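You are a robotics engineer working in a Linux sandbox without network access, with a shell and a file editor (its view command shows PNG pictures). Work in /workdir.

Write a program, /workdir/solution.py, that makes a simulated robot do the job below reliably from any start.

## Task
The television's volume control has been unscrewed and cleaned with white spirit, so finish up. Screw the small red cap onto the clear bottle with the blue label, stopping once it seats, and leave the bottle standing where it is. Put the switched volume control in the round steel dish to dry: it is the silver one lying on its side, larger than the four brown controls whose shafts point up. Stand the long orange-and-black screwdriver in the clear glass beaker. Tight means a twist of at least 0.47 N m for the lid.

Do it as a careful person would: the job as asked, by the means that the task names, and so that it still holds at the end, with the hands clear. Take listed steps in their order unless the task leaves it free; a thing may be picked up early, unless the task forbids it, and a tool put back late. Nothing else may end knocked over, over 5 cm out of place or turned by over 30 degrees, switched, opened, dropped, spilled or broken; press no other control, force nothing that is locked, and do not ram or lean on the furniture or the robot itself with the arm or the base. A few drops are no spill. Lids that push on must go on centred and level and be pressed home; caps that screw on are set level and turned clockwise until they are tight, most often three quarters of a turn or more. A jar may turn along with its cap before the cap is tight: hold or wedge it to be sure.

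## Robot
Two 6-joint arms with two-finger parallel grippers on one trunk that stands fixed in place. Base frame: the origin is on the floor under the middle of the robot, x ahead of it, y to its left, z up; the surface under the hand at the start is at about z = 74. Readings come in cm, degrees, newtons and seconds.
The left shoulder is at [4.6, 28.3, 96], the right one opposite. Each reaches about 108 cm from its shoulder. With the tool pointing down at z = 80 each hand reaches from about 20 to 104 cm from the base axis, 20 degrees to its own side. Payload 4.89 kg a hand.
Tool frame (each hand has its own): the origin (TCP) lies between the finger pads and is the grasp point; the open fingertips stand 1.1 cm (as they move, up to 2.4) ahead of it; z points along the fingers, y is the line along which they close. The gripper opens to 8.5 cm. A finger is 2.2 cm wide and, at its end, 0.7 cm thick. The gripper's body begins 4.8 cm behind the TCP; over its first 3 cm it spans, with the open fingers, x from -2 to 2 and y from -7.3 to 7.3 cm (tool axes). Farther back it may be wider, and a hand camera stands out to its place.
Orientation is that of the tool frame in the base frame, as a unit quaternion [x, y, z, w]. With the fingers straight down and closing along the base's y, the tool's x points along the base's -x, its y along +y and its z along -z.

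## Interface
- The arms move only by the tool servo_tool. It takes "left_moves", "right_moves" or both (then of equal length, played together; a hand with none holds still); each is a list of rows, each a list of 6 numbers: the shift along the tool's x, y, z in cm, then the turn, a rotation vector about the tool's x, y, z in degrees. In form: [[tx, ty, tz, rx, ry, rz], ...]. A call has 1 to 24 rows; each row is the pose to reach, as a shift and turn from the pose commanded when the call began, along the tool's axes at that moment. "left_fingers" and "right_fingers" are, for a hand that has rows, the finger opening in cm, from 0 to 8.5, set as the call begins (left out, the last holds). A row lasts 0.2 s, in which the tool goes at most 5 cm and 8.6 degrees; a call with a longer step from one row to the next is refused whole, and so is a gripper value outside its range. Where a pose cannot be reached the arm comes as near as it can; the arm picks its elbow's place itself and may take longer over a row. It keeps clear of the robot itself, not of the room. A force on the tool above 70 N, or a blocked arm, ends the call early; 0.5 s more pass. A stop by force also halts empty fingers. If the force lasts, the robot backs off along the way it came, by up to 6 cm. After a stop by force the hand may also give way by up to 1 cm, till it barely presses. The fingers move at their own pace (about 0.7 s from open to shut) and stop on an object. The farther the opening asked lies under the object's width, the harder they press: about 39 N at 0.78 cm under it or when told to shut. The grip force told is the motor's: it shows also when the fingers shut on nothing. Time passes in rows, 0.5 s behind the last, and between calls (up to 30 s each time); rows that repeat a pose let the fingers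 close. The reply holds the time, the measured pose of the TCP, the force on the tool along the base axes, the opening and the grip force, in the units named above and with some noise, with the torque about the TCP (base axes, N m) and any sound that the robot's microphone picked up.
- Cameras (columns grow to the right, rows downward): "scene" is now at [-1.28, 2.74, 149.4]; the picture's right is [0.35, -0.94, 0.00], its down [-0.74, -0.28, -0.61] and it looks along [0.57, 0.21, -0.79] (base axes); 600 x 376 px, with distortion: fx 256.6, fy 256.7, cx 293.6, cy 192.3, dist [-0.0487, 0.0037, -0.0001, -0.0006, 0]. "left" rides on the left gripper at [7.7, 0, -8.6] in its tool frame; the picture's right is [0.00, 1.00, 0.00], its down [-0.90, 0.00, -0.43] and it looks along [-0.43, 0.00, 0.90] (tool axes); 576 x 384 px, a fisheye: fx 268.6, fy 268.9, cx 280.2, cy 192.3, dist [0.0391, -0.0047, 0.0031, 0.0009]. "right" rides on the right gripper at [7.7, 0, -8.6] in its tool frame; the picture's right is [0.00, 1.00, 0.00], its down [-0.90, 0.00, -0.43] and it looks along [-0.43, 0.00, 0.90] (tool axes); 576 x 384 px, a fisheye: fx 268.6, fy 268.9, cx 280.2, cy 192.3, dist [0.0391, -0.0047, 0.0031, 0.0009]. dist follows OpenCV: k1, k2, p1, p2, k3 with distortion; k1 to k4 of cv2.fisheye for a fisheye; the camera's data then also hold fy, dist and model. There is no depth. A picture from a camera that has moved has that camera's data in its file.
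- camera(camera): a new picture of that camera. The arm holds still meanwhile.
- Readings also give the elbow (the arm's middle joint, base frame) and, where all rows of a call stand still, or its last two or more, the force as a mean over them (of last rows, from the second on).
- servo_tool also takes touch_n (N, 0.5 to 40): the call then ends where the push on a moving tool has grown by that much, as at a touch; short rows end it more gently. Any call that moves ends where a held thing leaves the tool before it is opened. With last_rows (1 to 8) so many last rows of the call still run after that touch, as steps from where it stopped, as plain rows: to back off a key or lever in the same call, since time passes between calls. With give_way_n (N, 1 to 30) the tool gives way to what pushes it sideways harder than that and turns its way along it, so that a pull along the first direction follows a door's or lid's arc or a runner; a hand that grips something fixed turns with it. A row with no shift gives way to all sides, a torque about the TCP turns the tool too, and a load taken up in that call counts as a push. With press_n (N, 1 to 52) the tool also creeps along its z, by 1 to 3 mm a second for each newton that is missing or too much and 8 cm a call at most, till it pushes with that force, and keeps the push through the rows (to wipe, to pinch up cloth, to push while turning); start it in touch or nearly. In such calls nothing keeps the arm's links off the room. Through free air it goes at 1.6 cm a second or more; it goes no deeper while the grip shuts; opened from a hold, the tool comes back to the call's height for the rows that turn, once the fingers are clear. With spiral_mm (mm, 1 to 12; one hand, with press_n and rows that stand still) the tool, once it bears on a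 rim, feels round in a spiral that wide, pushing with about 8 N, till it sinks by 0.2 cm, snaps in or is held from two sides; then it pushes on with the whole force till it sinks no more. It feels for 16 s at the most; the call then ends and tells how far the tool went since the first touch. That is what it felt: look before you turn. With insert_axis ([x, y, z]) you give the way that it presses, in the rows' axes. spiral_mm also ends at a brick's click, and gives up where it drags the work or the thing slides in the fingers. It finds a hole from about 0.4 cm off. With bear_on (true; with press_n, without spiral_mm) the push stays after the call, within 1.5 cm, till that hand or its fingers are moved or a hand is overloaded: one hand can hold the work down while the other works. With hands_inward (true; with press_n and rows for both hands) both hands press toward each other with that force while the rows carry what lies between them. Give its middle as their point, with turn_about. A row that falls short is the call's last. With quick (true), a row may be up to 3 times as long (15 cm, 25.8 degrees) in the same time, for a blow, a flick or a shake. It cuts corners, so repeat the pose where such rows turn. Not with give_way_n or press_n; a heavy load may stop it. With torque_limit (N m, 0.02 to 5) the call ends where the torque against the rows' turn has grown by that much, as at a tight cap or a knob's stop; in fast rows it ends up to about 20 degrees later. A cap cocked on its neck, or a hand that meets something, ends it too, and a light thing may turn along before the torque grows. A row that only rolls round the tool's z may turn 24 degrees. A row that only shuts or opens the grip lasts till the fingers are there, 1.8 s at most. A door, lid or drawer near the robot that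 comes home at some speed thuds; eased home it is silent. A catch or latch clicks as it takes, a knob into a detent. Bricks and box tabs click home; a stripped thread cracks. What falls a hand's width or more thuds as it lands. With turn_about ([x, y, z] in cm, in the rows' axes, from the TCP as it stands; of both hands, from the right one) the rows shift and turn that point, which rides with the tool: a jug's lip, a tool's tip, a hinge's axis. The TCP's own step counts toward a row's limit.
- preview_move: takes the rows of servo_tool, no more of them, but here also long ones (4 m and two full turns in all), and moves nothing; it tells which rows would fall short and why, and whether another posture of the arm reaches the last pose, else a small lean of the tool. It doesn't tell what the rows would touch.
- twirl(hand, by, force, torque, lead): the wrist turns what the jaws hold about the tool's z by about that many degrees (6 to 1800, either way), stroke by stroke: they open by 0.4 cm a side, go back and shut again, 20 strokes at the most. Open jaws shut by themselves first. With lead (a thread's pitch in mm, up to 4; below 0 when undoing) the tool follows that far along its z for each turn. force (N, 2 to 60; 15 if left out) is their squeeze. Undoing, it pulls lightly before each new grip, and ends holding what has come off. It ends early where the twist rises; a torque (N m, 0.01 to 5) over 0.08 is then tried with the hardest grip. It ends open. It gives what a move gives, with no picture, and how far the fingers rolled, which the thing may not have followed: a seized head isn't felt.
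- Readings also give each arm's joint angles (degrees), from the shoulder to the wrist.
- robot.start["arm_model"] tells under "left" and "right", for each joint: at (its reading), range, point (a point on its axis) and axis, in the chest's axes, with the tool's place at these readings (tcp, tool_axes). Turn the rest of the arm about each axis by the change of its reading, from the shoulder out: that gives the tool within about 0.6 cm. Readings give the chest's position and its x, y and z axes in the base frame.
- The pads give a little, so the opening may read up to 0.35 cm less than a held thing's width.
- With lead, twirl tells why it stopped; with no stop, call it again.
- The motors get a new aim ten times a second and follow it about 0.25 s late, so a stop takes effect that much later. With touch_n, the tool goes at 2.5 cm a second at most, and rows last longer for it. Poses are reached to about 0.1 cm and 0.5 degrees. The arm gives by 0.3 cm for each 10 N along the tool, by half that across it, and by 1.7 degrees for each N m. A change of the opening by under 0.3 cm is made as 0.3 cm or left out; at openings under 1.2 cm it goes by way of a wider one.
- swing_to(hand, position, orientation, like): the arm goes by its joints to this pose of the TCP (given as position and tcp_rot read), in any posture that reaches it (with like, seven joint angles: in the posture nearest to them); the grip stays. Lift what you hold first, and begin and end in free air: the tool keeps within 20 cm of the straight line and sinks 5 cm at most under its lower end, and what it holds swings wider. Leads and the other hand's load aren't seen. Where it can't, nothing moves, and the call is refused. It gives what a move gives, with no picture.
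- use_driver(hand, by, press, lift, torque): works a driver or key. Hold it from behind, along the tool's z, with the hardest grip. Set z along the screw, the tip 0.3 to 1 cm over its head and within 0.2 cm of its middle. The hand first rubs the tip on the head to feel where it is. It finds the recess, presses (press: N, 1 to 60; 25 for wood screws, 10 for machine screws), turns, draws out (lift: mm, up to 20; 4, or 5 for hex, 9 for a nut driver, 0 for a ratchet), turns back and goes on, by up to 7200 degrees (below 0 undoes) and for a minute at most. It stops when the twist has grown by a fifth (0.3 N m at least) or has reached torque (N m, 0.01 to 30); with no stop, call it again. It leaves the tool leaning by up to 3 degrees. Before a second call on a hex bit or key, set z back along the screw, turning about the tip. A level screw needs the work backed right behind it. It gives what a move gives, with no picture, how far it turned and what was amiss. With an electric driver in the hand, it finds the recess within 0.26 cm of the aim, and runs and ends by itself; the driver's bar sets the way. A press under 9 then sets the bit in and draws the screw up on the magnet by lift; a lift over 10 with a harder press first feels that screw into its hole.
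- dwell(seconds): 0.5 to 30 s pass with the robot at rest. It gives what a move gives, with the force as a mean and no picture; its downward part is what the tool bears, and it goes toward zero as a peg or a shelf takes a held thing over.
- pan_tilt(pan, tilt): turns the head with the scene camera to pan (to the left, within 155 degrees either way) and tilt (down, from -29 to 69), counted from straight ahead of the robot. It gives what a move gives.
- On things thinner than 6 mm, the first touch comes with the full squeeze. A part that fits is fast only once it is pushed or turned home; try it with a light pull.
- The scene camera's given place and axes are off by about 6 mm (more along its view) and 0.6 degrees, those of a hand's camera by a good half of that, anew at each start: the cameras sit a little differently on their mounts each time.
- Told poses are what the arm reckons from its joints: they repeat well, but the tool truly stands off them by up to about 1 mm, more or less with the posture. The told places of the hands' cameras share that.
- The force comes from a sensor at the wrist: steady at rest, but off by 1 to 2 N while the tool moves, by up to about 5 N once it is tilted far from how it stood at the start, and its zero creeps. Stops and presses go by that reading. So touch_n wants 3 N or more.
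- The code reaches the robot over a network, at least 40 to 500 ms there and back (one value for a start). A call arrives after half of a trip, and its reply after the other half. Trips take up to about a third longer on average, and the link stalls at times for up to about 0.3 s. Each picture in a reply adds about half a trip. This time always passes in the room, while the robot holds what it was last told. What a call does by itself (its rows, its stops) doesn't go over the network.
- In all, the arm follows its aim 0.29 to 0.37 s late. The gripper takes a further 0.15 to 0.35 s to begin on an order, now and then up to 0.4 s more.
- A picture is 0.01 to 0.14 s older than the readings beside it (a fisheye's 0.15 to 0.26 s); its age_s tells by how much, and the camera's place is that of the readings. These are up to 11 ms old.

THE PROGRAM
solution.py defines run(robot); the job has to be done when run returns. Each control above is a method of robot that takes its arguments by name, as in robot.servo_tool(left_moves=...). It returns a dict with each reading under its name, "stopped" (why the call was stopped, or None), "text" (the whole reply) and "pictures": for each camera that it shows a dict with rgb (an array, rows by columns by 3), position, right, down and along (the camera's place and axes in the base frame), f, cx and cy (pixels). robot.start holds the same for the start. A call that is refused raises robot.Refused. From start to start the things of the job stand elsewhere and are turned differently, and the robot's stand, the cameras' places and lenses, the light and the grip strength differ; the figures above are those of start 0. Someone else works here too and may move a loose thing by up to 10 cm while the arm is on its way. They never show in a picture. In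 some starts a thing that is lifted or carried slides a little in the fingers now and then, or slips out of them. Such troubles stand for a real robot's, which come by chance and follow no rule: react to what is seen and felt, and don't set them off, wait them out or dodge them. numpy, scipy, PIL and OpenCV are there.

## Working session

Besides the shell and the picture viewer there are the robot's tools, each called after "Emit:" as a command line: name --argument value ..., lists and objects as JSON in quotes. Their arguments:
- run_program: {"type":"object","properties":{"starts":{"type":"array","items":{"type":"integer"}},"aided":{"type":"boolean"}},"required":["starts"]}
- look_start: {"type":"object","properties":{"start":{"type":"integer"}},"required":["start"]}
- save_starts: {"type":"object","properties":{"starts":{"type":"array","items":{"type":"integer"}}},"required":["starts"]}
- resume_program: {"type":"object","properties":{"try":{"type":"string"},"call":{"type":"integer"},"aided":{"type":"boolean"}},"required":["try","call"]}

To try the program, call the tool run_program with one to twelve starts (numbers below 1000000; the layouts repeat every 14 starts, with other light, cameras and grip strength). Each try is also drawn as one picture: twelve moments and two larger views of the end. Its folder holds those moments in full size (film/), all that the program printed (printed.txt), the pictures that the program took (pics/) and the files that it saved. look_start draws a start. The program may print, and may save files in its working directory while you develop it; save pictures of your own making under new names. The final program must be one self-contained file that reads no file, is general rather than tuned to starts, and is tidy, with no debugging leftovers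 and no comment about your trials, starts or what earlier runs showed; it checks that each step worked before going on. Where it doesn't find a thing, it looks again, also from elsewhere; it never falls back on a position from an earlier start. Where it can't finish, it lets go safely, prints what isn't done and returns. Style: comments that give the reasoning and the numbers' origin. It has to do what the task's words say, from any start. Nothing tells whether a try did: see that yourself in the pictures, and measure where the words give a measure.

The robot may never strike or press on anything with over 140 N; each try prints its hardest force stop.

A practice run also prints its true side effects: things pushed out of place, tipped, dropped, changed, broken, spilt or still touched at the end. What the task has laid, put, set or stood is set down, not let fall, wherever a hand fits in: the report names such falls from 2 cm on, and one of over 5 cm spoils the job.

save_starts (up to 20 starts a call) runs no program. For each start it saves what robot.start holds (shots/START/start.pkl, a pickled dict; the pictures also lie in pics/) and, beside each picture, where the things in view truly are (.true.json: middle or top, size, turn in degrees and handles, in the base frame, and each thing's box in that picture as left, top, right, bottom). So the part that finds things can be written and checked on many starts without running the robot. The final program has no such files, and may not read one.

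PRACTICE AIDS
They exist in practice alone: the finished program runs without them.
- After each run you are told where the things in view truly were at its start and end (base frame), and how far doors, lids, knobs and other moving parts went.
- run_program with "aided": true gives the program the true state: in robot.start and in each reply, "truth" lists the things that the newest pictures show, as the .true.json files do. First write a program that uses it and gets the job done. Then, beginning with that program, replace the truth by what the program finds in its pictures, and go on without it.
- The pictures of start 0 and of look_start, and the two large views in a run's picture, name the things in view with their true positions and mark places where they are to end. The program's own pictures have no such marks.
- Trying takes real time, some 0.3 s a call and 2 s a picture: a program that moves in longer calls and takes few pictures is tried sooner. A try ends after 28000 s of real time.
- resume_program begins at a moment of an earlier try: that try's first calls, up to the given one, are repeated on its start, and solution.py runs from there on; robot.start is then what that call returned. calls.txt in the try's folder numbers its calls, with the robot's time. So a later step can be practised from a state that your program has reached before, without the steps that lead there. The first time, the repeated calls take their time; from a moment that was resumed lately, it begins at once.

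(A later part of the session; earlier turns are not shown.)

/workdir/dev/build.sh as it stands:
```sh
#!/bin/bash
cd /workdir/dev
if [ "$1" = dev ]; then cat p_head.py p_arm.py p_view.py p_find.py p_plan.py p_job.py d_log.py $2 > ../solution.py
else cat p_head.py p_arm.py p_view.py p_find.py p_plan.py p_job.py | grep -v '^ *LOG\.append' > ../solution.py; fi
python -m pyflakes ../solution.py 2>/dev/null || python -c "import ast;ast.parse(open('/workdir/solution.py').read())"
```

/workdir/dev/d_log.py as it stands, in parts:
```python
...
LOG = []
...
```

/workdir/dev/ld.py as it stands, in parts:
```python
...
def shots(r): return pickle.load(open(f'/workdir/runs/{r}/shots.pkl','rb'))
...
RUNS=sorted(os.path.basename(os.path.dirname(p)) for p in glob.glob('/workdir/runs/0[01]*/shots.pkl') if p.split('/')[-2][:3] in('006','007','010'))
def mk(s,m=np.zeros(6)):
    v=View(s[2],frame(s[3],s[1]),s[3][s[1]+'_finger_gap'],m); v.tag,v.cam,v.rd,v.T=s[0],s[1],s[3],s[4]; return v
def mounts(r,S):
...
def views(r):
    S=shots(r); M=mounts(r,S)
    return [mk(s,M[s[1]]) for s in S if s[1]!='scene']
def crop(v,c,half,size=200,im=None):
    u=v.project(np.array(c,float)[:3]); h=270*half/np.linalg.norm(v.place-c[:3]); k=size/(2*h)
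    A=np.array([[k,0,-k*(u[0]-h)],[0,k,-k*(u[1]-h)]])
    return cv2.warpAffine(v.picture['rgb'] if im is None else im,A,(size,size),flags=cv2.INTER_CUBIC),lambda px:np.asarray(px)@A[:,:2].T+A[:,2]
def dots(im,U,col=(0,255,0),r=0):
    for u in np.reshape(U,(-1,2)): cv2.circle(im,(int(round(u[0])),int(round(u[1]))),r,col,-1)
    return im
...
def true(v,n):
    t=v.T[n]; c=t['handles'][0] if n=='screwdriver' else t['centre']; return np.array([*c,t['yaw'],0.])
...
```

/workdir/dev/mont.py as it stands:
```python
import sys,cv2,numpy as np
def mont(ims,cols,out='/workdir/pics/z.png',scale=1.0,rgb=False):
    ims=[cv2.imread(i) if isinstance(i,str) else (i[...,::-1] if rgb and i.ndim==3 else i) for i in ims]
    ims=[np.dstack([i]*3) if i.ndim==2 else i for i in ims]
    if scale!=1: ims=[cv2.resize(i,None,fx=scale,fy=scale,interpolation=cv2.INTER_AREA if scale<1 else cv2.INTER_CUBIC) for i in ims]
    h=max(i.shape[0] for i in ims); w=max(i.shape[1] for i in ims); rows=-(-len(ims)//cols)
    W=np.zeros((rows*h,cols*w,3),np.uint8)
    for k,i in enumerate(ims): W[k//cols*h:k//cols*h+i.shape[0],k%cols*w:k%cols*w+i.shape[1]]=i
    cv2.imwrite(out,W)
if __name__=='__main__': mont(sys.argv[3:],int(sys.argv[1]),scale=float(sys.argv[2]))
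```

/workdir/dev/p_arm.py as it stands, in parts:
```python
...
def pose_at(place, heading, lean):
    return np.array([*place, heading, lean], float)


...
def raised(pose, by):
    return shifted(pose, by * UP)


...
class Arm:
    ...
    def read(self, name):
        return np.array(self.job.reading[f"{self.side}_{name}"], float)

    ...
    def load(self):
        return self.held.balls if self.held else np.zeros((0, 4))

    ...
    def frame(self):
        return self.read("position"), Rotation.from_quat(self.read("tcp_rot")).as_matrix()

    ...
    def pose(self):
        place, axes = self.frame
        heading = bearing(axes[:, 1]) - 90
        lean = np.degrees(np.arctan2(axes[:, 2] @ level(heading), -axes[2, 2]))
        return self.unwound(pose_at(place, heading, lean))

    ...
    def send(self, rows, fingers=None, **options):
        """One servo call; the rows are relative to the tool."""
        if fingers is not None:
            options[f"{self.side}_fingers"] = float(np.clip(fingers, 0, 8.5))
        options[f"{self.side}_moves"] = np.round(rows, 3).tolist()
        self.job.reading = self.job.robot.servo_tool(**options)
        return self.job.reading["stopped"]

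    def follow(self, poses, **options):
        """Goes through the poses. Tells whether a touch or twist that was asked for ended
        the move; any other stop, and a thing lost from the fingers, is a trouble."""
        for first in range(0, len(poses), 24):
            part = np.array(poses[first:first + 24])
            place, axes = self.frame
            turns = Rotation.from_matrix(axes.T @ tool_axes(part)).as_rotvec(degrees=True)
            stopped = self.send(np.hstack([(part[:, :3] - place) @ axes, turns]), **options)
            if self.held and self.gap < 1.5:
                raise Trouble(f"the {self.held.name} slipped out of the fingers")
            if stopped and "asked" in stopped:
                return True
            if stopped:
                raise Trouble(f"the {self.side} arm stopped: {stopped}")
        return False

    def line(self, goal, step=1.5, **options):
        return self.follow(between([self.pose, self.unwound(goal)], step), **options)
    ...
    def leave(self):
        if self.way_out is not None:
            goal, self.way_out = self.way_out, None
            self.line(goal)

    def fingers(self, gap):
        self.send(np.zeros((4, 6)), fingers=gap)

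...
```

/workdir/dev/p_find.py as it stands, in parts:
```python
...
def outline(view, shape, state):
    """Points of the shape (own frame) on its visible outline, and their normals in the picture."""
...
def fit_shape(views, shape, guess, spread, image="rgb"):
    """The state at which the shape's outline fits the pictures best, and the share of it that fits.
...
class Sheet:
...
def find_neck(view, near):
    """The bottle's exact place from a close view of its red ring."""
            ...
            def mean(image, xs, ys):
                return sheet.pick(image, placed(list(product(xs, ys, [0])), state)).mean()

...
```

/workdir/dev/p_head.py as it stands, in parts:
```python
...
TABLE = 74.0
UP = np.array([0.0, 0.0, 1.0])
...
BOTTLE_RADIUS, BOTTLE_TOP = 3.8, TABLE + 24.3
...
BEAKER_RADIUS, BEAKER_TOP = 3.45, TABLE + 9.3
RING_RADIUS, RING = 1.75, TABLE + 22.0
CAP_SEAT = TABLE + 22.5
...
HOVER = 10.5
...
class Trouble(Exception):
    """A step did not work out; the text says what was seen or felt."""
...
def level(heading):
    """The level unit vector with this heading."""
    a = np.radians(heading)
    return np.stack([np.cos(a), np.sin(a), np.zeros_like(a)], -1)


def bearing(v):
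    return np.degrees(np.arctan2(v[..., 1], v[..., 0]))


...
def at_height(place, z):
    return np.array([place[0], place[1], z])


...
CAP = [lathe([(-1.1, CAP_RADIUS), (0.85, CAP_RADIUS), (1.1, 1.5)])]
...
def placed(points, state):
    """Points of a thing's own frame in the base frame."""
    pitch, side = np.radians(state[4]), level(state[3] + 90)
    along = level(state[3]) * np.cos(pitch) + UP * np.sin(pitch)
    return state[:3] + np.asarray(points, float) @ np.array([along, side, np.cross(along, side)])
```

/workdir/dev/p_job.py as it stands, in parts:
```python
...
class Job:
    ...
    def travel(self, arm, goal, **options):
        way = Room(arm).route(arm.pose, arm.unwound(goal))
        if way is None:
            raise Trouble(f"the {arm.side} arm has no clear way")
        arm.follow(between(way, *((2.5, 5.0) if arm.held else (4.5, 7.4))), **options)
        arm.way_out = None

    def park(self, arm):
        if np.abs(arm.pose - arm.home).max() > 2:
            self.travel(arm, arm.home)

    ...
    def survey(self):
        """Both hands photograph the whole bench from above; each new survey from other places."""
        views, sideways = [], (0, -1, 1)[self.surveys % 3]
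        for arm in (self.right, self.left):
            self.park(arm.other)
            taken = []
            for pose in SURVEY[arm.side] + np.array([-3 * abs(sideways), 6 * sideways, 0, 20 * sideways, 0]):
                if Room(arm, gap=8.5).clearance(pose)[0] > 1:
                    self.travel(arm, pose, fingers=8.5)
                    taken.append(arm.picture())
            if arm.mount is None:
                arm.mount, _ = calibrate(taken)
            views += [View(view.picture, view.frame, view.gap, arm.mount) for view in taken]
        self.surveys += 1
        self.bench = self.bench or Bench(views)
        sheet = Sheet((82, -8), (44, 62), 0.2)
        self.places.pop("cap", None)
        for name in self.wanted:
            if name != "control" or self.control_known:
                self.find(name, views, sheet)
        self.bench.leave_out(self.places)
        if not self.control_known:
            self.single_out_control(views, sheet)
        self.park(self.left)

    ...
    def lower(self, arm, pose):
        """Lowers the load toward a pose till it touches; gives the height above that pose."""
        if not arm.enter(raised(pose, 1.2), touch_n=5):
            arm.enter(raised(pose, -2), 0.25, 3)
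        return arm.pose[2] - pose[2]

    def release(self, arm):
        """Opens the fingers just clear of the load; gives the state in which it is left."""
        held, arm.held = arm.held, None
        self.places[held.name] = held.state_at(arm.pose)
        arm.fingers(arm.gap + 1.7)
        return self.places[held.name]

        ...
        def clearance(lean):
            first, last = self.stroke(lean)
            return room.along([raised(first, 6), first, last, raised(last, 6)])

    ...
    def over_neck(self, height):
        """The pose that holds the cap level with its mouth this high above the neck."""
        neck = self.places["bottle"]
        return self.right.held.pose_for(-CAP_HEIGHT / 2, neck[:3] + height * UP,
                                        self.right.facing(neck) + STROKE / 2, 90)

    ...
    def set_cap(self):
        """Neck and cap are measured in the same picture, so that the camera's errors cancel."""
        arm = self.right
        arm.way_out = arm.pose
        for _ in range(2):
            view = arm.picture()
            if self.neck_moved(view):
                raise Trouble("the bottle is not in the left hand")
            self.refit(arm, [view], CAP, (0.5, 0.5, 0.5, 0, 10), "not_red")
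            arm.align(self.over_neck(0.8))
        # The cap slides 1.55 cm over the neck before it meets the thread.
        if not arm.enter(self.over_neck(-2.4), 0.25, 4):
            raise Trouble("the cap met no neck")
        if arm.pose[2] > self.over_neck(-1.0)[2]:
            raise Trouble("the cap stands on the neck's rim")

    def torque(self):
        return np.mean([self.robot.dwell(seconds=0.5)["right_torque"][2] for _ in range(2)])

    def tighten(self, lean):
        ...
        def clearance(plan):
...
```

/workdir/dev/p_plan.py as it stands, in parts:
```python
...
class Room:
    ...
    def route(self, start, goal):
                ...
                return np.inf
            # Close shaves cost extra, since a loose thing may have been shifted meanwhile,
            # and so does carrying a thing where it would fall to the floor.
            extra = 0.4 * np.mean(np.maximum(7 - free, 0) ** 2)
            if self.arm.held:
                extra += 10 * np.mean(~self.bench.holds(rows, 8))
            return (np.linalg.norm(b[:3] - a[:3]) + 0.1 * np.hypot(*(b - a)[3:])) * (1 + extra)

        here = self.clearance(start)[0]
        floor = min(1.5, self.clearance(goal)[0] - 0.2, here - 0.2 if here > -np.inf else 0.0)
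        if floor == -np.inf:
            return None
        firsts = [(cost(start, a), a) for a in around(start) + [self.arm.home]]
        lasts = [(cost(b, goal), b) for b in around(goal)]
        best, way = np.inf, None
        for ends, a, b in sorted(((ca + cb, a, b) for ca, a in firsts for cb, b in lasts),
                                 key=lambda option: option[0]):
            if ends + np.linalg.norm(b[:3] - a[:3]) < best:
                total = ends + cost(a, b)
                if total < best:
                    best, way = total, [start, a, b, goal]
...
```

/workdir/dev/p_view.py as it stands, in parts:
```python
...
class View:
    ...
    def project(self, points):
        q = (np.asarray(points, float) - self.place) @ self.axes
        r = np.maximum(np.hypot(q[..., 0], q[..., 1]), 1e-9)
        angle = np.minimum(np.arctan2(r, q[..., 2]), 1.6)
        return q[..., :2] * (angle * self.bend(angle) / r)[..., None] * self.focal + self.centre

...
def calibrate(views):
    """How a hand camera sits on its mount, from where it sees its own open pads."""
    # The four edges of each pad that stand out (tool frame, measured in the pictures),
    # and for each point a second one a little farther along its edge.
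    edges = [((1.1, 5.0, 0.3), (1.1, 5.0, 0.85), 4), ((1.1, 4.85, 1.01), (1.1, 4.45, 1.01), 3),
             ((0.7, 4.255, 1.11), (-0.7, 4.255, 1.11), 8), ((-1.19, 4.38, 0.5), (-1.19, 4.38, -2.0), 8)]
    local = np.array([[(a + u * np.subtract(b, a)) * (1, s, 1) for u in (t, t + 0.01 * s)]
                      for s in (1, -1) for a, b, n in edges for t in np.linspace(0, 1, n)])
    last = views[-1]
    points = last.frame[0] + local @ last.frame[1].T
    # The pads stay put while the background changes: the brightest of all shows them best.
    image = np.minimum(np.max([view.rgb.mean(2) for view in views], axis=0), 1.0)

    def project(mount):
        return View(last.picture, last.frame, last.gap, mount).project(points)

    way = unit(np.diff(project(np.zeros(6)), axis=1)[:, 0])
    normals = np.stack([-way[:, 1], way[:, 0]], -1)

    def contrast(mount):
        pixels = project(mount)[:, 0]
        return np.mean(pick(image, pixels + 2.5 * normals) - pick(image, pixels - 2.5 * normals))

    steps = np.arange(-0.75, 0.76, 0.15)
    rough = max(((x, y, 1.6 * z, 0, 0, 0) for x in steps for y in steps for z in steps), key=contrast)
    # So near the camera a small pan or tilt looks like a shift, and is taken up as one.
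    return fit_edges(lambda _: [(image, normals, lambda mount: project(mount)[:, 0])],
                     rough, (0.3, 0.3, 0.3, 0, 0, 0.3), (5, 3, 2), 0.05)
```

```bash
cd /workdir/dev; python - <<'E'
s=open('ld.py').read()
s=s.replace("v.tag,v.cam,v.rd,v.T=s[0],s[1],s[3],s[4]; return v","v.tag,v.cam,v.rd,v.T=s[0],s[1],s[3],s[4]; v.places,v.held=(s[5],s[6]) if len(s)>5 else (None,None); return v")
s+='''
def hpose(v):
    p,A=v.frame; h=bearing(A[:,1])-90; return pose_at(p,h,np.degrees(np.arctan2(A[:,2]@level(h),-A[2,2])))
def allruns(lo): return sorted(os.path.basename(os.path.dirname(p)) for p in glob.glob('/workdir/runs/*/shots.pkl') if p.split('/')[-2][:3]>=lo)
'''
open('ld.py','w').write(s)
E
cat > t19.py <<'E'
exec(open('ld.py').read())
ims=[];E=[];N=[]
for r in RUNS+allruns('012'):
    for v in views(r):
        if v.cam!='right' or v.tag not in ('over neck','over neck held','near neck','set_cap','hold_bottle','neck'): continue
        p=hpose(v); B=np.array([level(p[3]),level(p[3]+90),UP]); tb=true(v,'bottle'); n=find_neck(v,tb+(.3,.2,0,0,0)); line=f'{r[4:]:8} {v.tag:15} lean {p[4]:.0f} z {p[2]:.1f} neck {(B@(n-tb)[:3])[:2]}'
        N.append((B@(n-tb)[:3])[:2])
        if v.tag!='neck' and v.gap>3:
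            tc=true(v,'cap'); g=np.array([*(p[:3]-1.65*UP+0.3*level(p[3])),p[3],90]); s,sh=fit_shape([v],CAP,g,(.5,.5,.5,0,10),'not_red')
            line+=f' cap {B@(s-tc)[:3]} pitch {s[4]:.1f} local {B@(s-g)[:3]} true local {B@(tc-g)[:3]}'; E.append([*(B@(s-tc)[:3]),*(B@((s-tc)-(n-tb))[:3])[:2]])
            if v.tag in('near neck','set_cap'):
                im,f=crop(v,at_height(tb,98.6),4.2,390); q,_=outline(v,CAP,s); dots(im,f(v.project(placed(q,s)))); dots(im,f(v.project(at_height(n,RING)+RING_RADIUS*level(np.arange(0,360,8)))),(0,255,255)); dots(im,f(v.project(at_height(n,BOTTLE_TOP)+1.45*level(np.arange(0,360,8)))),(255,255,0)); ims.append(im)
        print(line)
print(np.mean(E,0),np.std(E,0),np.mean(N,0),np.std(N,0))
mont(ims[:8],4,rgb=True)
E
python t19.py
```

```text
start2   over neck       lean 25 z 104.1 neck [-0.07 -0.  ] cap [-0.04 -0.04 -0.13] pitch 89.3 local [-0.14 -0.01 -0.21] true local [-0.1   0.03 -0.08]
start2   over neck held  lean 25 z 104.1 neck [0.01 0.04] cap [-0.07 -0.04 -0.12] pitch 89.0 local [-0.17 -0.01 -0.17] true local [-0.1   0.03 -0.05]
start2   near neck       lean 25 z 102.5 neck [-0.02  0.06] cap [-0.04  0.02 -0.07] pitch 89.7 local [-0.18 -0.   -0.13] true local [-0.14 -0.03 -0.06]
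start0   over neck       lean 25 z 104.1 neck [0.02 0.03] cap [-0.06  0.03 -0.08] pitch 88.9 local [-0.06 -0.   -0.14] true local [ 0.   -0.03 -0.06]
start0   over neck held  lean 25 z 104.1 neck [0.08 0.03] cap [-0.05  0.06 -0.09] pitch 88.9 local [-0.06  0.01 -0.13] true local [-0.01 -0.04 -0.04]
start0   near neck       lean 25 z 102.5 neck [ 0.11 -0.  ] cap [-0.01  0.02 -0.1 ] pitch 89.1 local [-0.04  0.01 -0.12] true local [-0.02 -0.01 -0.02]
start4   over neck       lean 25 z 104.0 neck [-0.06 -0.03] cap [-0.16 -0.02 -0.07] pitch 92.3 local [-0.27  0.   -0.02] true local [-0.11  0.03  0.05]
start4   over neck held  lean 25 z 104.0 neck [ 0.02 -0.05] cap [-0.17 -0.01 -0.05] pitch 91.9 local [-0.28 -0.    0.02] true local [-0.11  0.01  0.07]
start4   near neck       lean 25 z 102.6 neck [ 0.03 -0.04] cap [-0.11  0.04 -0.07] pitch 91.5 local [-0.29 -0.01  0.02] true local [-0.19 -0.05  0.09]
start5   over neck       lean 45 z 104.2 neck [ 0.13 -0.08] cap [-0.01 -0.02 -0.06] pitch 89.9 local [0.1  0.01 0.04] true local [0.1  0.04 0.1 ]
start5   over neck held  lean 45 z 104.2 neck [ 0.21 -0.02] cap [-0.02 -0.02 -0.06] pitch 89.7 local [0.07 0.01 0.03] true local [0.09 0.03 0.09]
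start5   near neck       lean 45 z 102.5 neck [ 0.16 -0.01] cap [ 0.02 -0.03 -0.03] pitch 89.7 local [ 0.09 -0.03 -0.  ] true local [0.07 0.   0.03]
start8   over neck       lean 25 z 104.1 neck [-0.16  0.04]
start8   over neck held  lean 25 z 104.1 neck [-0.11  0.03]
start8   near neck       lean 25 z 102.5 neck [-0.17  0.  ]
start14  neck            lean 35 z 104.1 neck [-0.1  -0.03]
start15  neck            lean 35 z 104.1 neck [ 0.07 -0.1 ]
start17  neck            lean 35 z 104.1 neck [-0.09 -0.01]
start20  neck            lean 35 z 104.0 neck [-0.07 -0.15]
start21  neck            lean 35 z 104.1 neck [ 0.04 -0.06]
start23  neck            lean 35 z 104.0 neck [ 0.03 -0.01]
start24  neck            lean 35 z 104.0 neck [-0.   -0.13]
start25  neck            lean 35 z 104.0 neck [ 0.01 -0.13]
start26  neck            lean 35 z 104.2 neck [0.02 0.  ]
start27  neck            lean 35 z 104.0 neck [-0.05 -0.05]
start30  neck            lean 35 z 103.9 neck [-0.03  0.02]
start32  neck            lean 35 z 104.1 neck [0.06 0.01]
start1   hold_bottle     lean 25 z 104.1 neck [-0.01  0.1 ] cap [-0.11  0.05  0.04] pitch 88.1 local [0.09 0.09 0.03] true local [ 0.2   0.04 -0.01]
start1   hold_bottle     lean 25 z 104.0 neck [-0.02  0.12] cap [-0.15  0.07 -0.07] pitch 88.1 local [0.07 0.06 0.01] true local [ 0.22 -0.01  0.08]
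start1   set_cap         lean 25 z 104.0 neck [-0.01  0.1 ] cap [-0.14  0.08 -0.07] pitch 88.2 local [0.09 0.07 0.01] true local [ 0.23 -0.01  0.08]
start1   set_cap         lean 27 z 101.8 neck [0.05 0.08] cap [-0.12  0.11 -0.05] pitch 90.1 local [0.11 0.01 0.03] true local [ 0.24 -0.1   0.08]
[-0.08  0.02 -0.07 -0.12 -0.  ] [0.06 0.05 0.04 0.06 0.04] [ 0.   -0.01] [0.09 0.07]
```

View /workdir/pics/z.png

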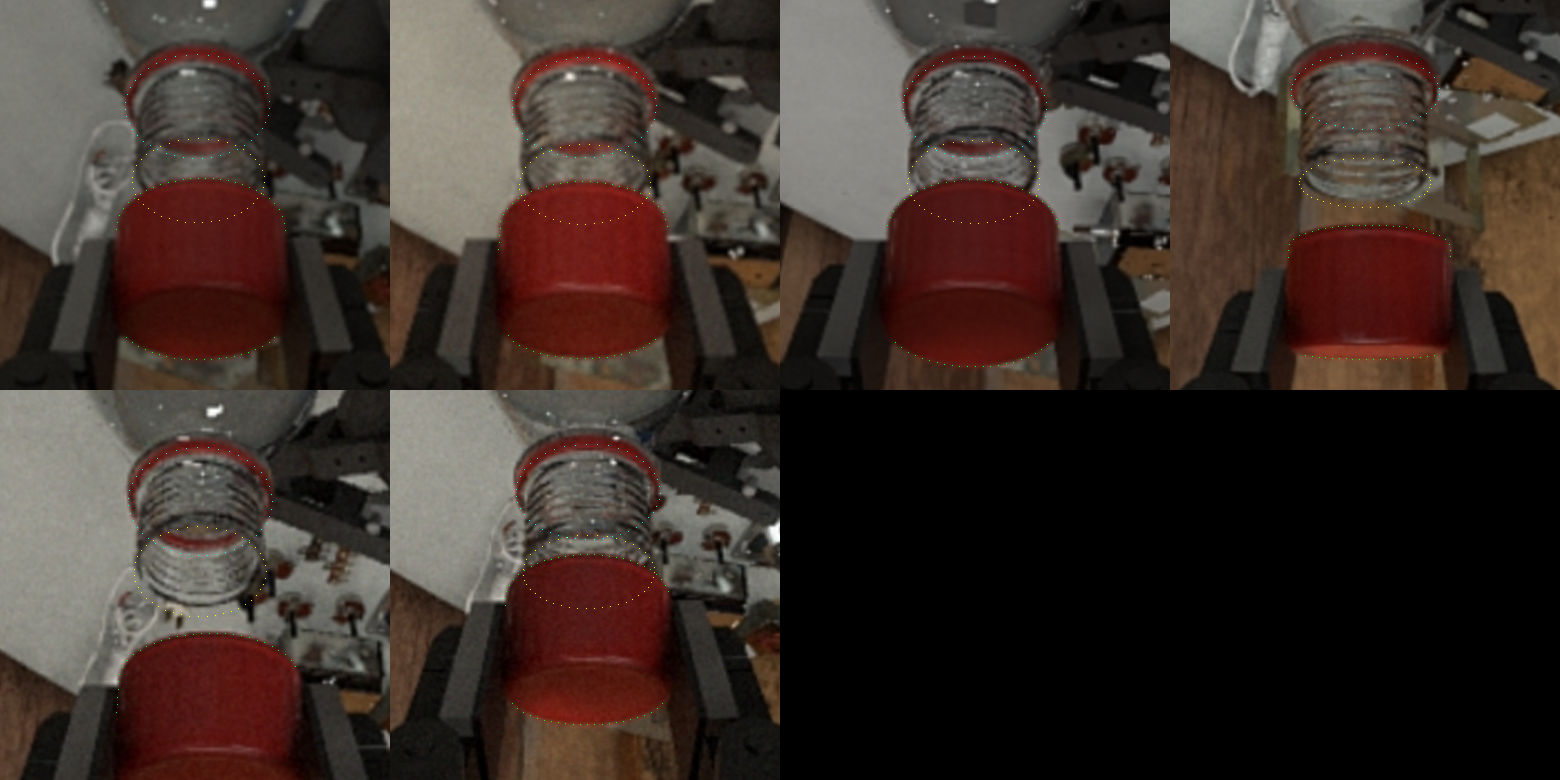

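```bash
cd /workdir/dev; cat > t20.py <<'E'
exec(open('ld.py').read())
data=[]
for r in RUNS+allruns('012'):
    S=shots(r); M=mounts(r,S)
    data+=[(s,M['right']) for s in S if s[1]=='right' and s[0] in ('over neck','over neck held','near neck','set_cap','hold_bottle','neck')]
for dy in (0,0.1):
  for RING in (96.0,96.1,96.2,96.3):
    E=[];N=[]
    for s,m in data:
        v=mk(s,m+(0,dy,0,0,0,0))
        p=hpose(v); B=np.array([level(p[3]),level(p[3]+90),UP]); tb=true(v,'bottle'); n=find_neck(v,tb+(.3,.2,0,0,0)); N.append((B@(n-tb)[:3])[:2])
        if v.tag!='neck' and v.gap>3:
            tc=true(v,'cap'); g=np.array([*(p[:3]-1.65*UP+0.3*level(p[3])),p[3],90]); st,sh=fit_shape([v],CAP,g,(.5,.5,.5,0,10),'not_red')
            E.append([*(B@(st-tc)[:3]),*(B@((st-tc)-(n-tb))[:3])[:2]])
    print(dy,RING,np.mean(E,0),np.std(E,0),np.mean(N,0),np.std(N,0))
E
python t20.py
```

```text
0 96.0 [-0.08  0.02 -0.07 -0.12 -0.  ] [0.06 0.05 0.04 0.06 0.04] [ 0.   -0.01] [0.09 0.07]
0 96.1 [-0.08  0.02 -0.07 -0.03 -0.  ] [0.06 0.05 0.04 0.05 0.05] [-0.08 -0.01] [0.08 0.07]
0 96.2 [-0.08  0.02 -0.07  0.05 -0.01] [0.06 0.05 0.04 0.06 0.05] [-0.17 -0.01] [0.07 0.07]
0 96.3 [-0.08  0.02 -0.07  0.13 -0.01] [0.06 0.05 0.04 0.06 0.05] [-0.25 -0.01] [0.07 0.07]
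0.1 96.0 [-0.02  0.02  0.01 -0.19 -0.01] [0.05 0.05 0.04 0.07 0.04] [ 0.13 -0.01] [0.09 0.07]
0.1 96.1 [-0.02  0.02  0.01 -0.1  -0.01] [0.05 0.05 0.04 0.06 0.04] [ 0.04 -0.01] [0.08 0.07]
0.1 96.2 [-0.02  0.02  0.01 -0.02 -0.  ] [0.05 0.05 0.04 0.06 0.04] [-0.04 -0.01] [0.08 0.07]
0.1 96.3 [-0.02  0.02  0.01  0.06 -0.01] [0.05 0.05 0.04 0.05 0.05] [-0.13 -0.01] [0.07 0.07]
```

```bash
cd /workdir/dev; python - <<'E'
import pickle,glob,numpy as np
for f in glob.glob('/workdir/runs/*/mount.pkl'):
    M=pickle.load(open(f,'rb')); pickle.dump({k:v+(0,0.1,0,0,0,0) for k,v in M.items()},open(f,'wb'))
def rep(f,a,b):
    s=open(f).read(); assert s.count(a)==1,(f,a,s.count(a)); open(f,'w').write(s.replace(a,b))
rep('p_view.py','''((1.1, 5.0, 0.3), (1.1, 5.0, 0.85), 4), ((1.1, 4.85, 1.01), (1.1, 4.45, 1.01), 3),
             ((0.7, 4.255, 1.11), (-0.7, 4.255, 1.11), 8), ((-1.19, 4.38, 0.5), (-1.19, 4.38, -2.0), 8)]''',
'''((1.01, 5.0, 0.26), (1.01, 5.0, 0.81), 4), ((1.01, 4.85, 0.97), (1.01, 4.45, 0.97), 3),
             ((0.6, 4.255, 1.07), (-0.8, 4.255, 1.07), 8), ((-1.28, 4.38, 0.45), (-1.28, 4.38, -2.05), 8)]''')
rep('p_head.py','1.75, TABLE + 22.0','1.75, TABLE + 22.2')
rep('p_arm.py','''                raise Trouble(f"the {self.side} arm stopped: {stopped}")
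''','''                raise Trouble(f"the {self.side} arm stopped: {stopped}")
            if np.linalg.norm(self.frame[0] - part[-1, :3]) > 2:
                raise Trouble(f"the {self.side} arm fell short of its goal")
''')
rep('p_plan.py','''        here = self.clearance(start)[0]
        floor = min(1.5, self.clearance(goal)[0] - 0.2, here - 0.2 if here > -np.inf else 0.0)
        if floor == -np.inf:
            return None
''','''        here, there = self.clearance(np.array([start, goal]))
        floor = min(1.5, there - 0.2, here - 0.2 if here > -np.inf else 0.0)
        if there < -0.6:
            return None
''')
rep('p_job.py','''        for arm in (self.right, self.left):
            if arm.held and arm.gap > 1.5:
                arm.leave()
                self.travel(arm, raised(arm.held.source, HOVER))
                self.lower(arm, arm.held.source)
                self.release(arm)
            elif arm.way_out is not None and arm.gap > 1.5:
                arm.fingers(arm.gap + 1.7)
            arm.held = None
            arm.leave()
        for arm in (self.right, self.left):
            self.park(arm)
''','''        for arm in (self.right, self.left):
            if arm.gap < 1.5:
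                arm.held = None
            elif not arm.held and arm.way_out is not None:
                arm.fingers(arm.gap + 1.7)
            arm.leave()
        for arm in sorted((self.right, self.left), key=lambda arm: arm.held is not None):
            if arm.held:
                self.travel(arm, raised(arm.held.source, HOVER))
                self.lower(arm, arm.held.source)
                self.release(arm)
                arm.leave()
            self.park(arm)
''')
rep('p_job.py','''        if arm.pose[2] > self.over_neck(-1.0)[2]:
            raise Trouble("the cap stands on the neck's rim")
''','''        if arm.pose[2] > self.over_neck(-1.0)[2]:
            arm.send(np.zeros((4, 6)), press_n=8, spiral_mm=4, insert_axis=list(-arm.frame[1][2]))
            LOG.append(self.reading["text"][:300])
        if arm.pose[2] > self.over_neck(-1.0)[2]:
            raise Trouble("the cap stands on the neck's rim")
''')
E
cat > rep.py <<'E'
def rep(f,a,b):
    s=open(f).read(); assert s.count(a)==1,(f,a,s.count(a)); open(f,'w').write(s.replace(a,b))
E
./build.sh dev
```

```text
(no output)
```

Emit:
run_program --starts '[1]' --aided true

```text
start 1: the program ran to its end; ended at 371 s after 179 calls; force stops 0; side effects: none; picture: runs/013_start1/film.png
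truly, at the start (base frame, cm): white spirit bottle middle [87.5, -5.9, 86.1], turned -145.0 degrees; switched volume control middle [97.3, 4.5, 75.2], turned -58.0 degrees; steel parts dish middle [55.8, 28.7, 76.1], turned -167.0 degrees; cross screwdriver middle [62.4, -7.6, 75.5], turned -73.0 degrees; lab beaker middle [69.0, -36.8, 78.7], turned 94.0 degrees; lid middle [70.0, 10.0, 75.1], turned -90.0 degrees
truly, at the end (base frame, cm): white spirit bottle middle [87.5, -6.0, 86.1], turned -148.0 degrees; switched volume control middle [55.8, 28.7, 76.6], turned -58.0 degrees; steel parts dish middle [55.8, 28.7, 76.1], turned -167.0 degrees; cross screwdriver middle [70.5, -36.6, 83.7], turned 175.0 degrees; lab beaker middle [69.0, -36.8, 78.7], turned 94.0 degrees; volume shaft middle [57.9, 26.5, 76.6], turned to 0.0 degrees (shut 0.0, open 300.0)
truly, parts that move: soldering station switch turns from 0 (shut) to 24 (open) degrees: -0 at the start, -0 to -0 on the way, -0 at the end; meter range dial turns from 0 (shut) to 180 (open) degrees: 0 at the start, 0 to 0 on the way, 0 at the end; temperature dial turns from 0 (shut) to 270 (open) degrees: 0 at the start, 0 to 0 on the way, 0 at the end; nylon tuning sleeve turns from 0 (shut) to 300 (open) degrees: -0 at the start, -0 to -0 on the way, -0 at the end; volume shaft turns from 0 (shut) to 300 (open) degrees: 0 at the start, 0 to 0 on the way, 0 at the end; 1M control shaft turns from 0 (shut) to 280 (open) degrees: 0 at the start, 0 to 0 on the way, 0 at the end; 50K control shaft turns from 0 (shut) to 280 (open) degrees: 0 at the start, 0 to 0 on the way, 0 at the end; 250K control shaft turns from 0 (shut) to 280 (open) degrees: 0 at the start, 0 to 0 on the way, 0 at the end
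 371.1 end cpu 22 pics 22
```

```bash
cd /workdir; ls dev runs; wc -l dev/p_*.py
```

```text
dev:
base.py
build.sh
d_log.py
explore.py
explore2.py
ld.py
mont.py
old_find.py
p_arm.py
p_find.py
p_head.py
p_job.py
p_plan.py
p_view.py
rep.py
t1.py
t10.py
t11.py
t12.py
t13.py
t14.py
t15.py
t16.py
t17.py
t18.py
t19.py
t2.py
t20.py
t3.py
t4.py
t5.py
t6.py
t7.py
t8.py
t9.py
x_all.py
x_cap.py
x_cap2.py
x_g.py
x_t.py

runs:
002_start1
003_start1
004_start1
005_start1
006_start2
007_start0
007_start4
007_start5
007_start8
008_start0
009_start0
010_start14
010_start15
010_start17
010_start20
010_start21
010_start23
010_start24
010_start25
010_start26
010_start27
010_start30
010_start32
011_start21
012_start1
013_start1
  240 dev/p_arm.py
  275 dev/p_find.py
   94 dev/p_head.py
  514 dev/p_job.py
  154 dev/p_plan.py
  208 dev/p_view.py
 1485 total
```

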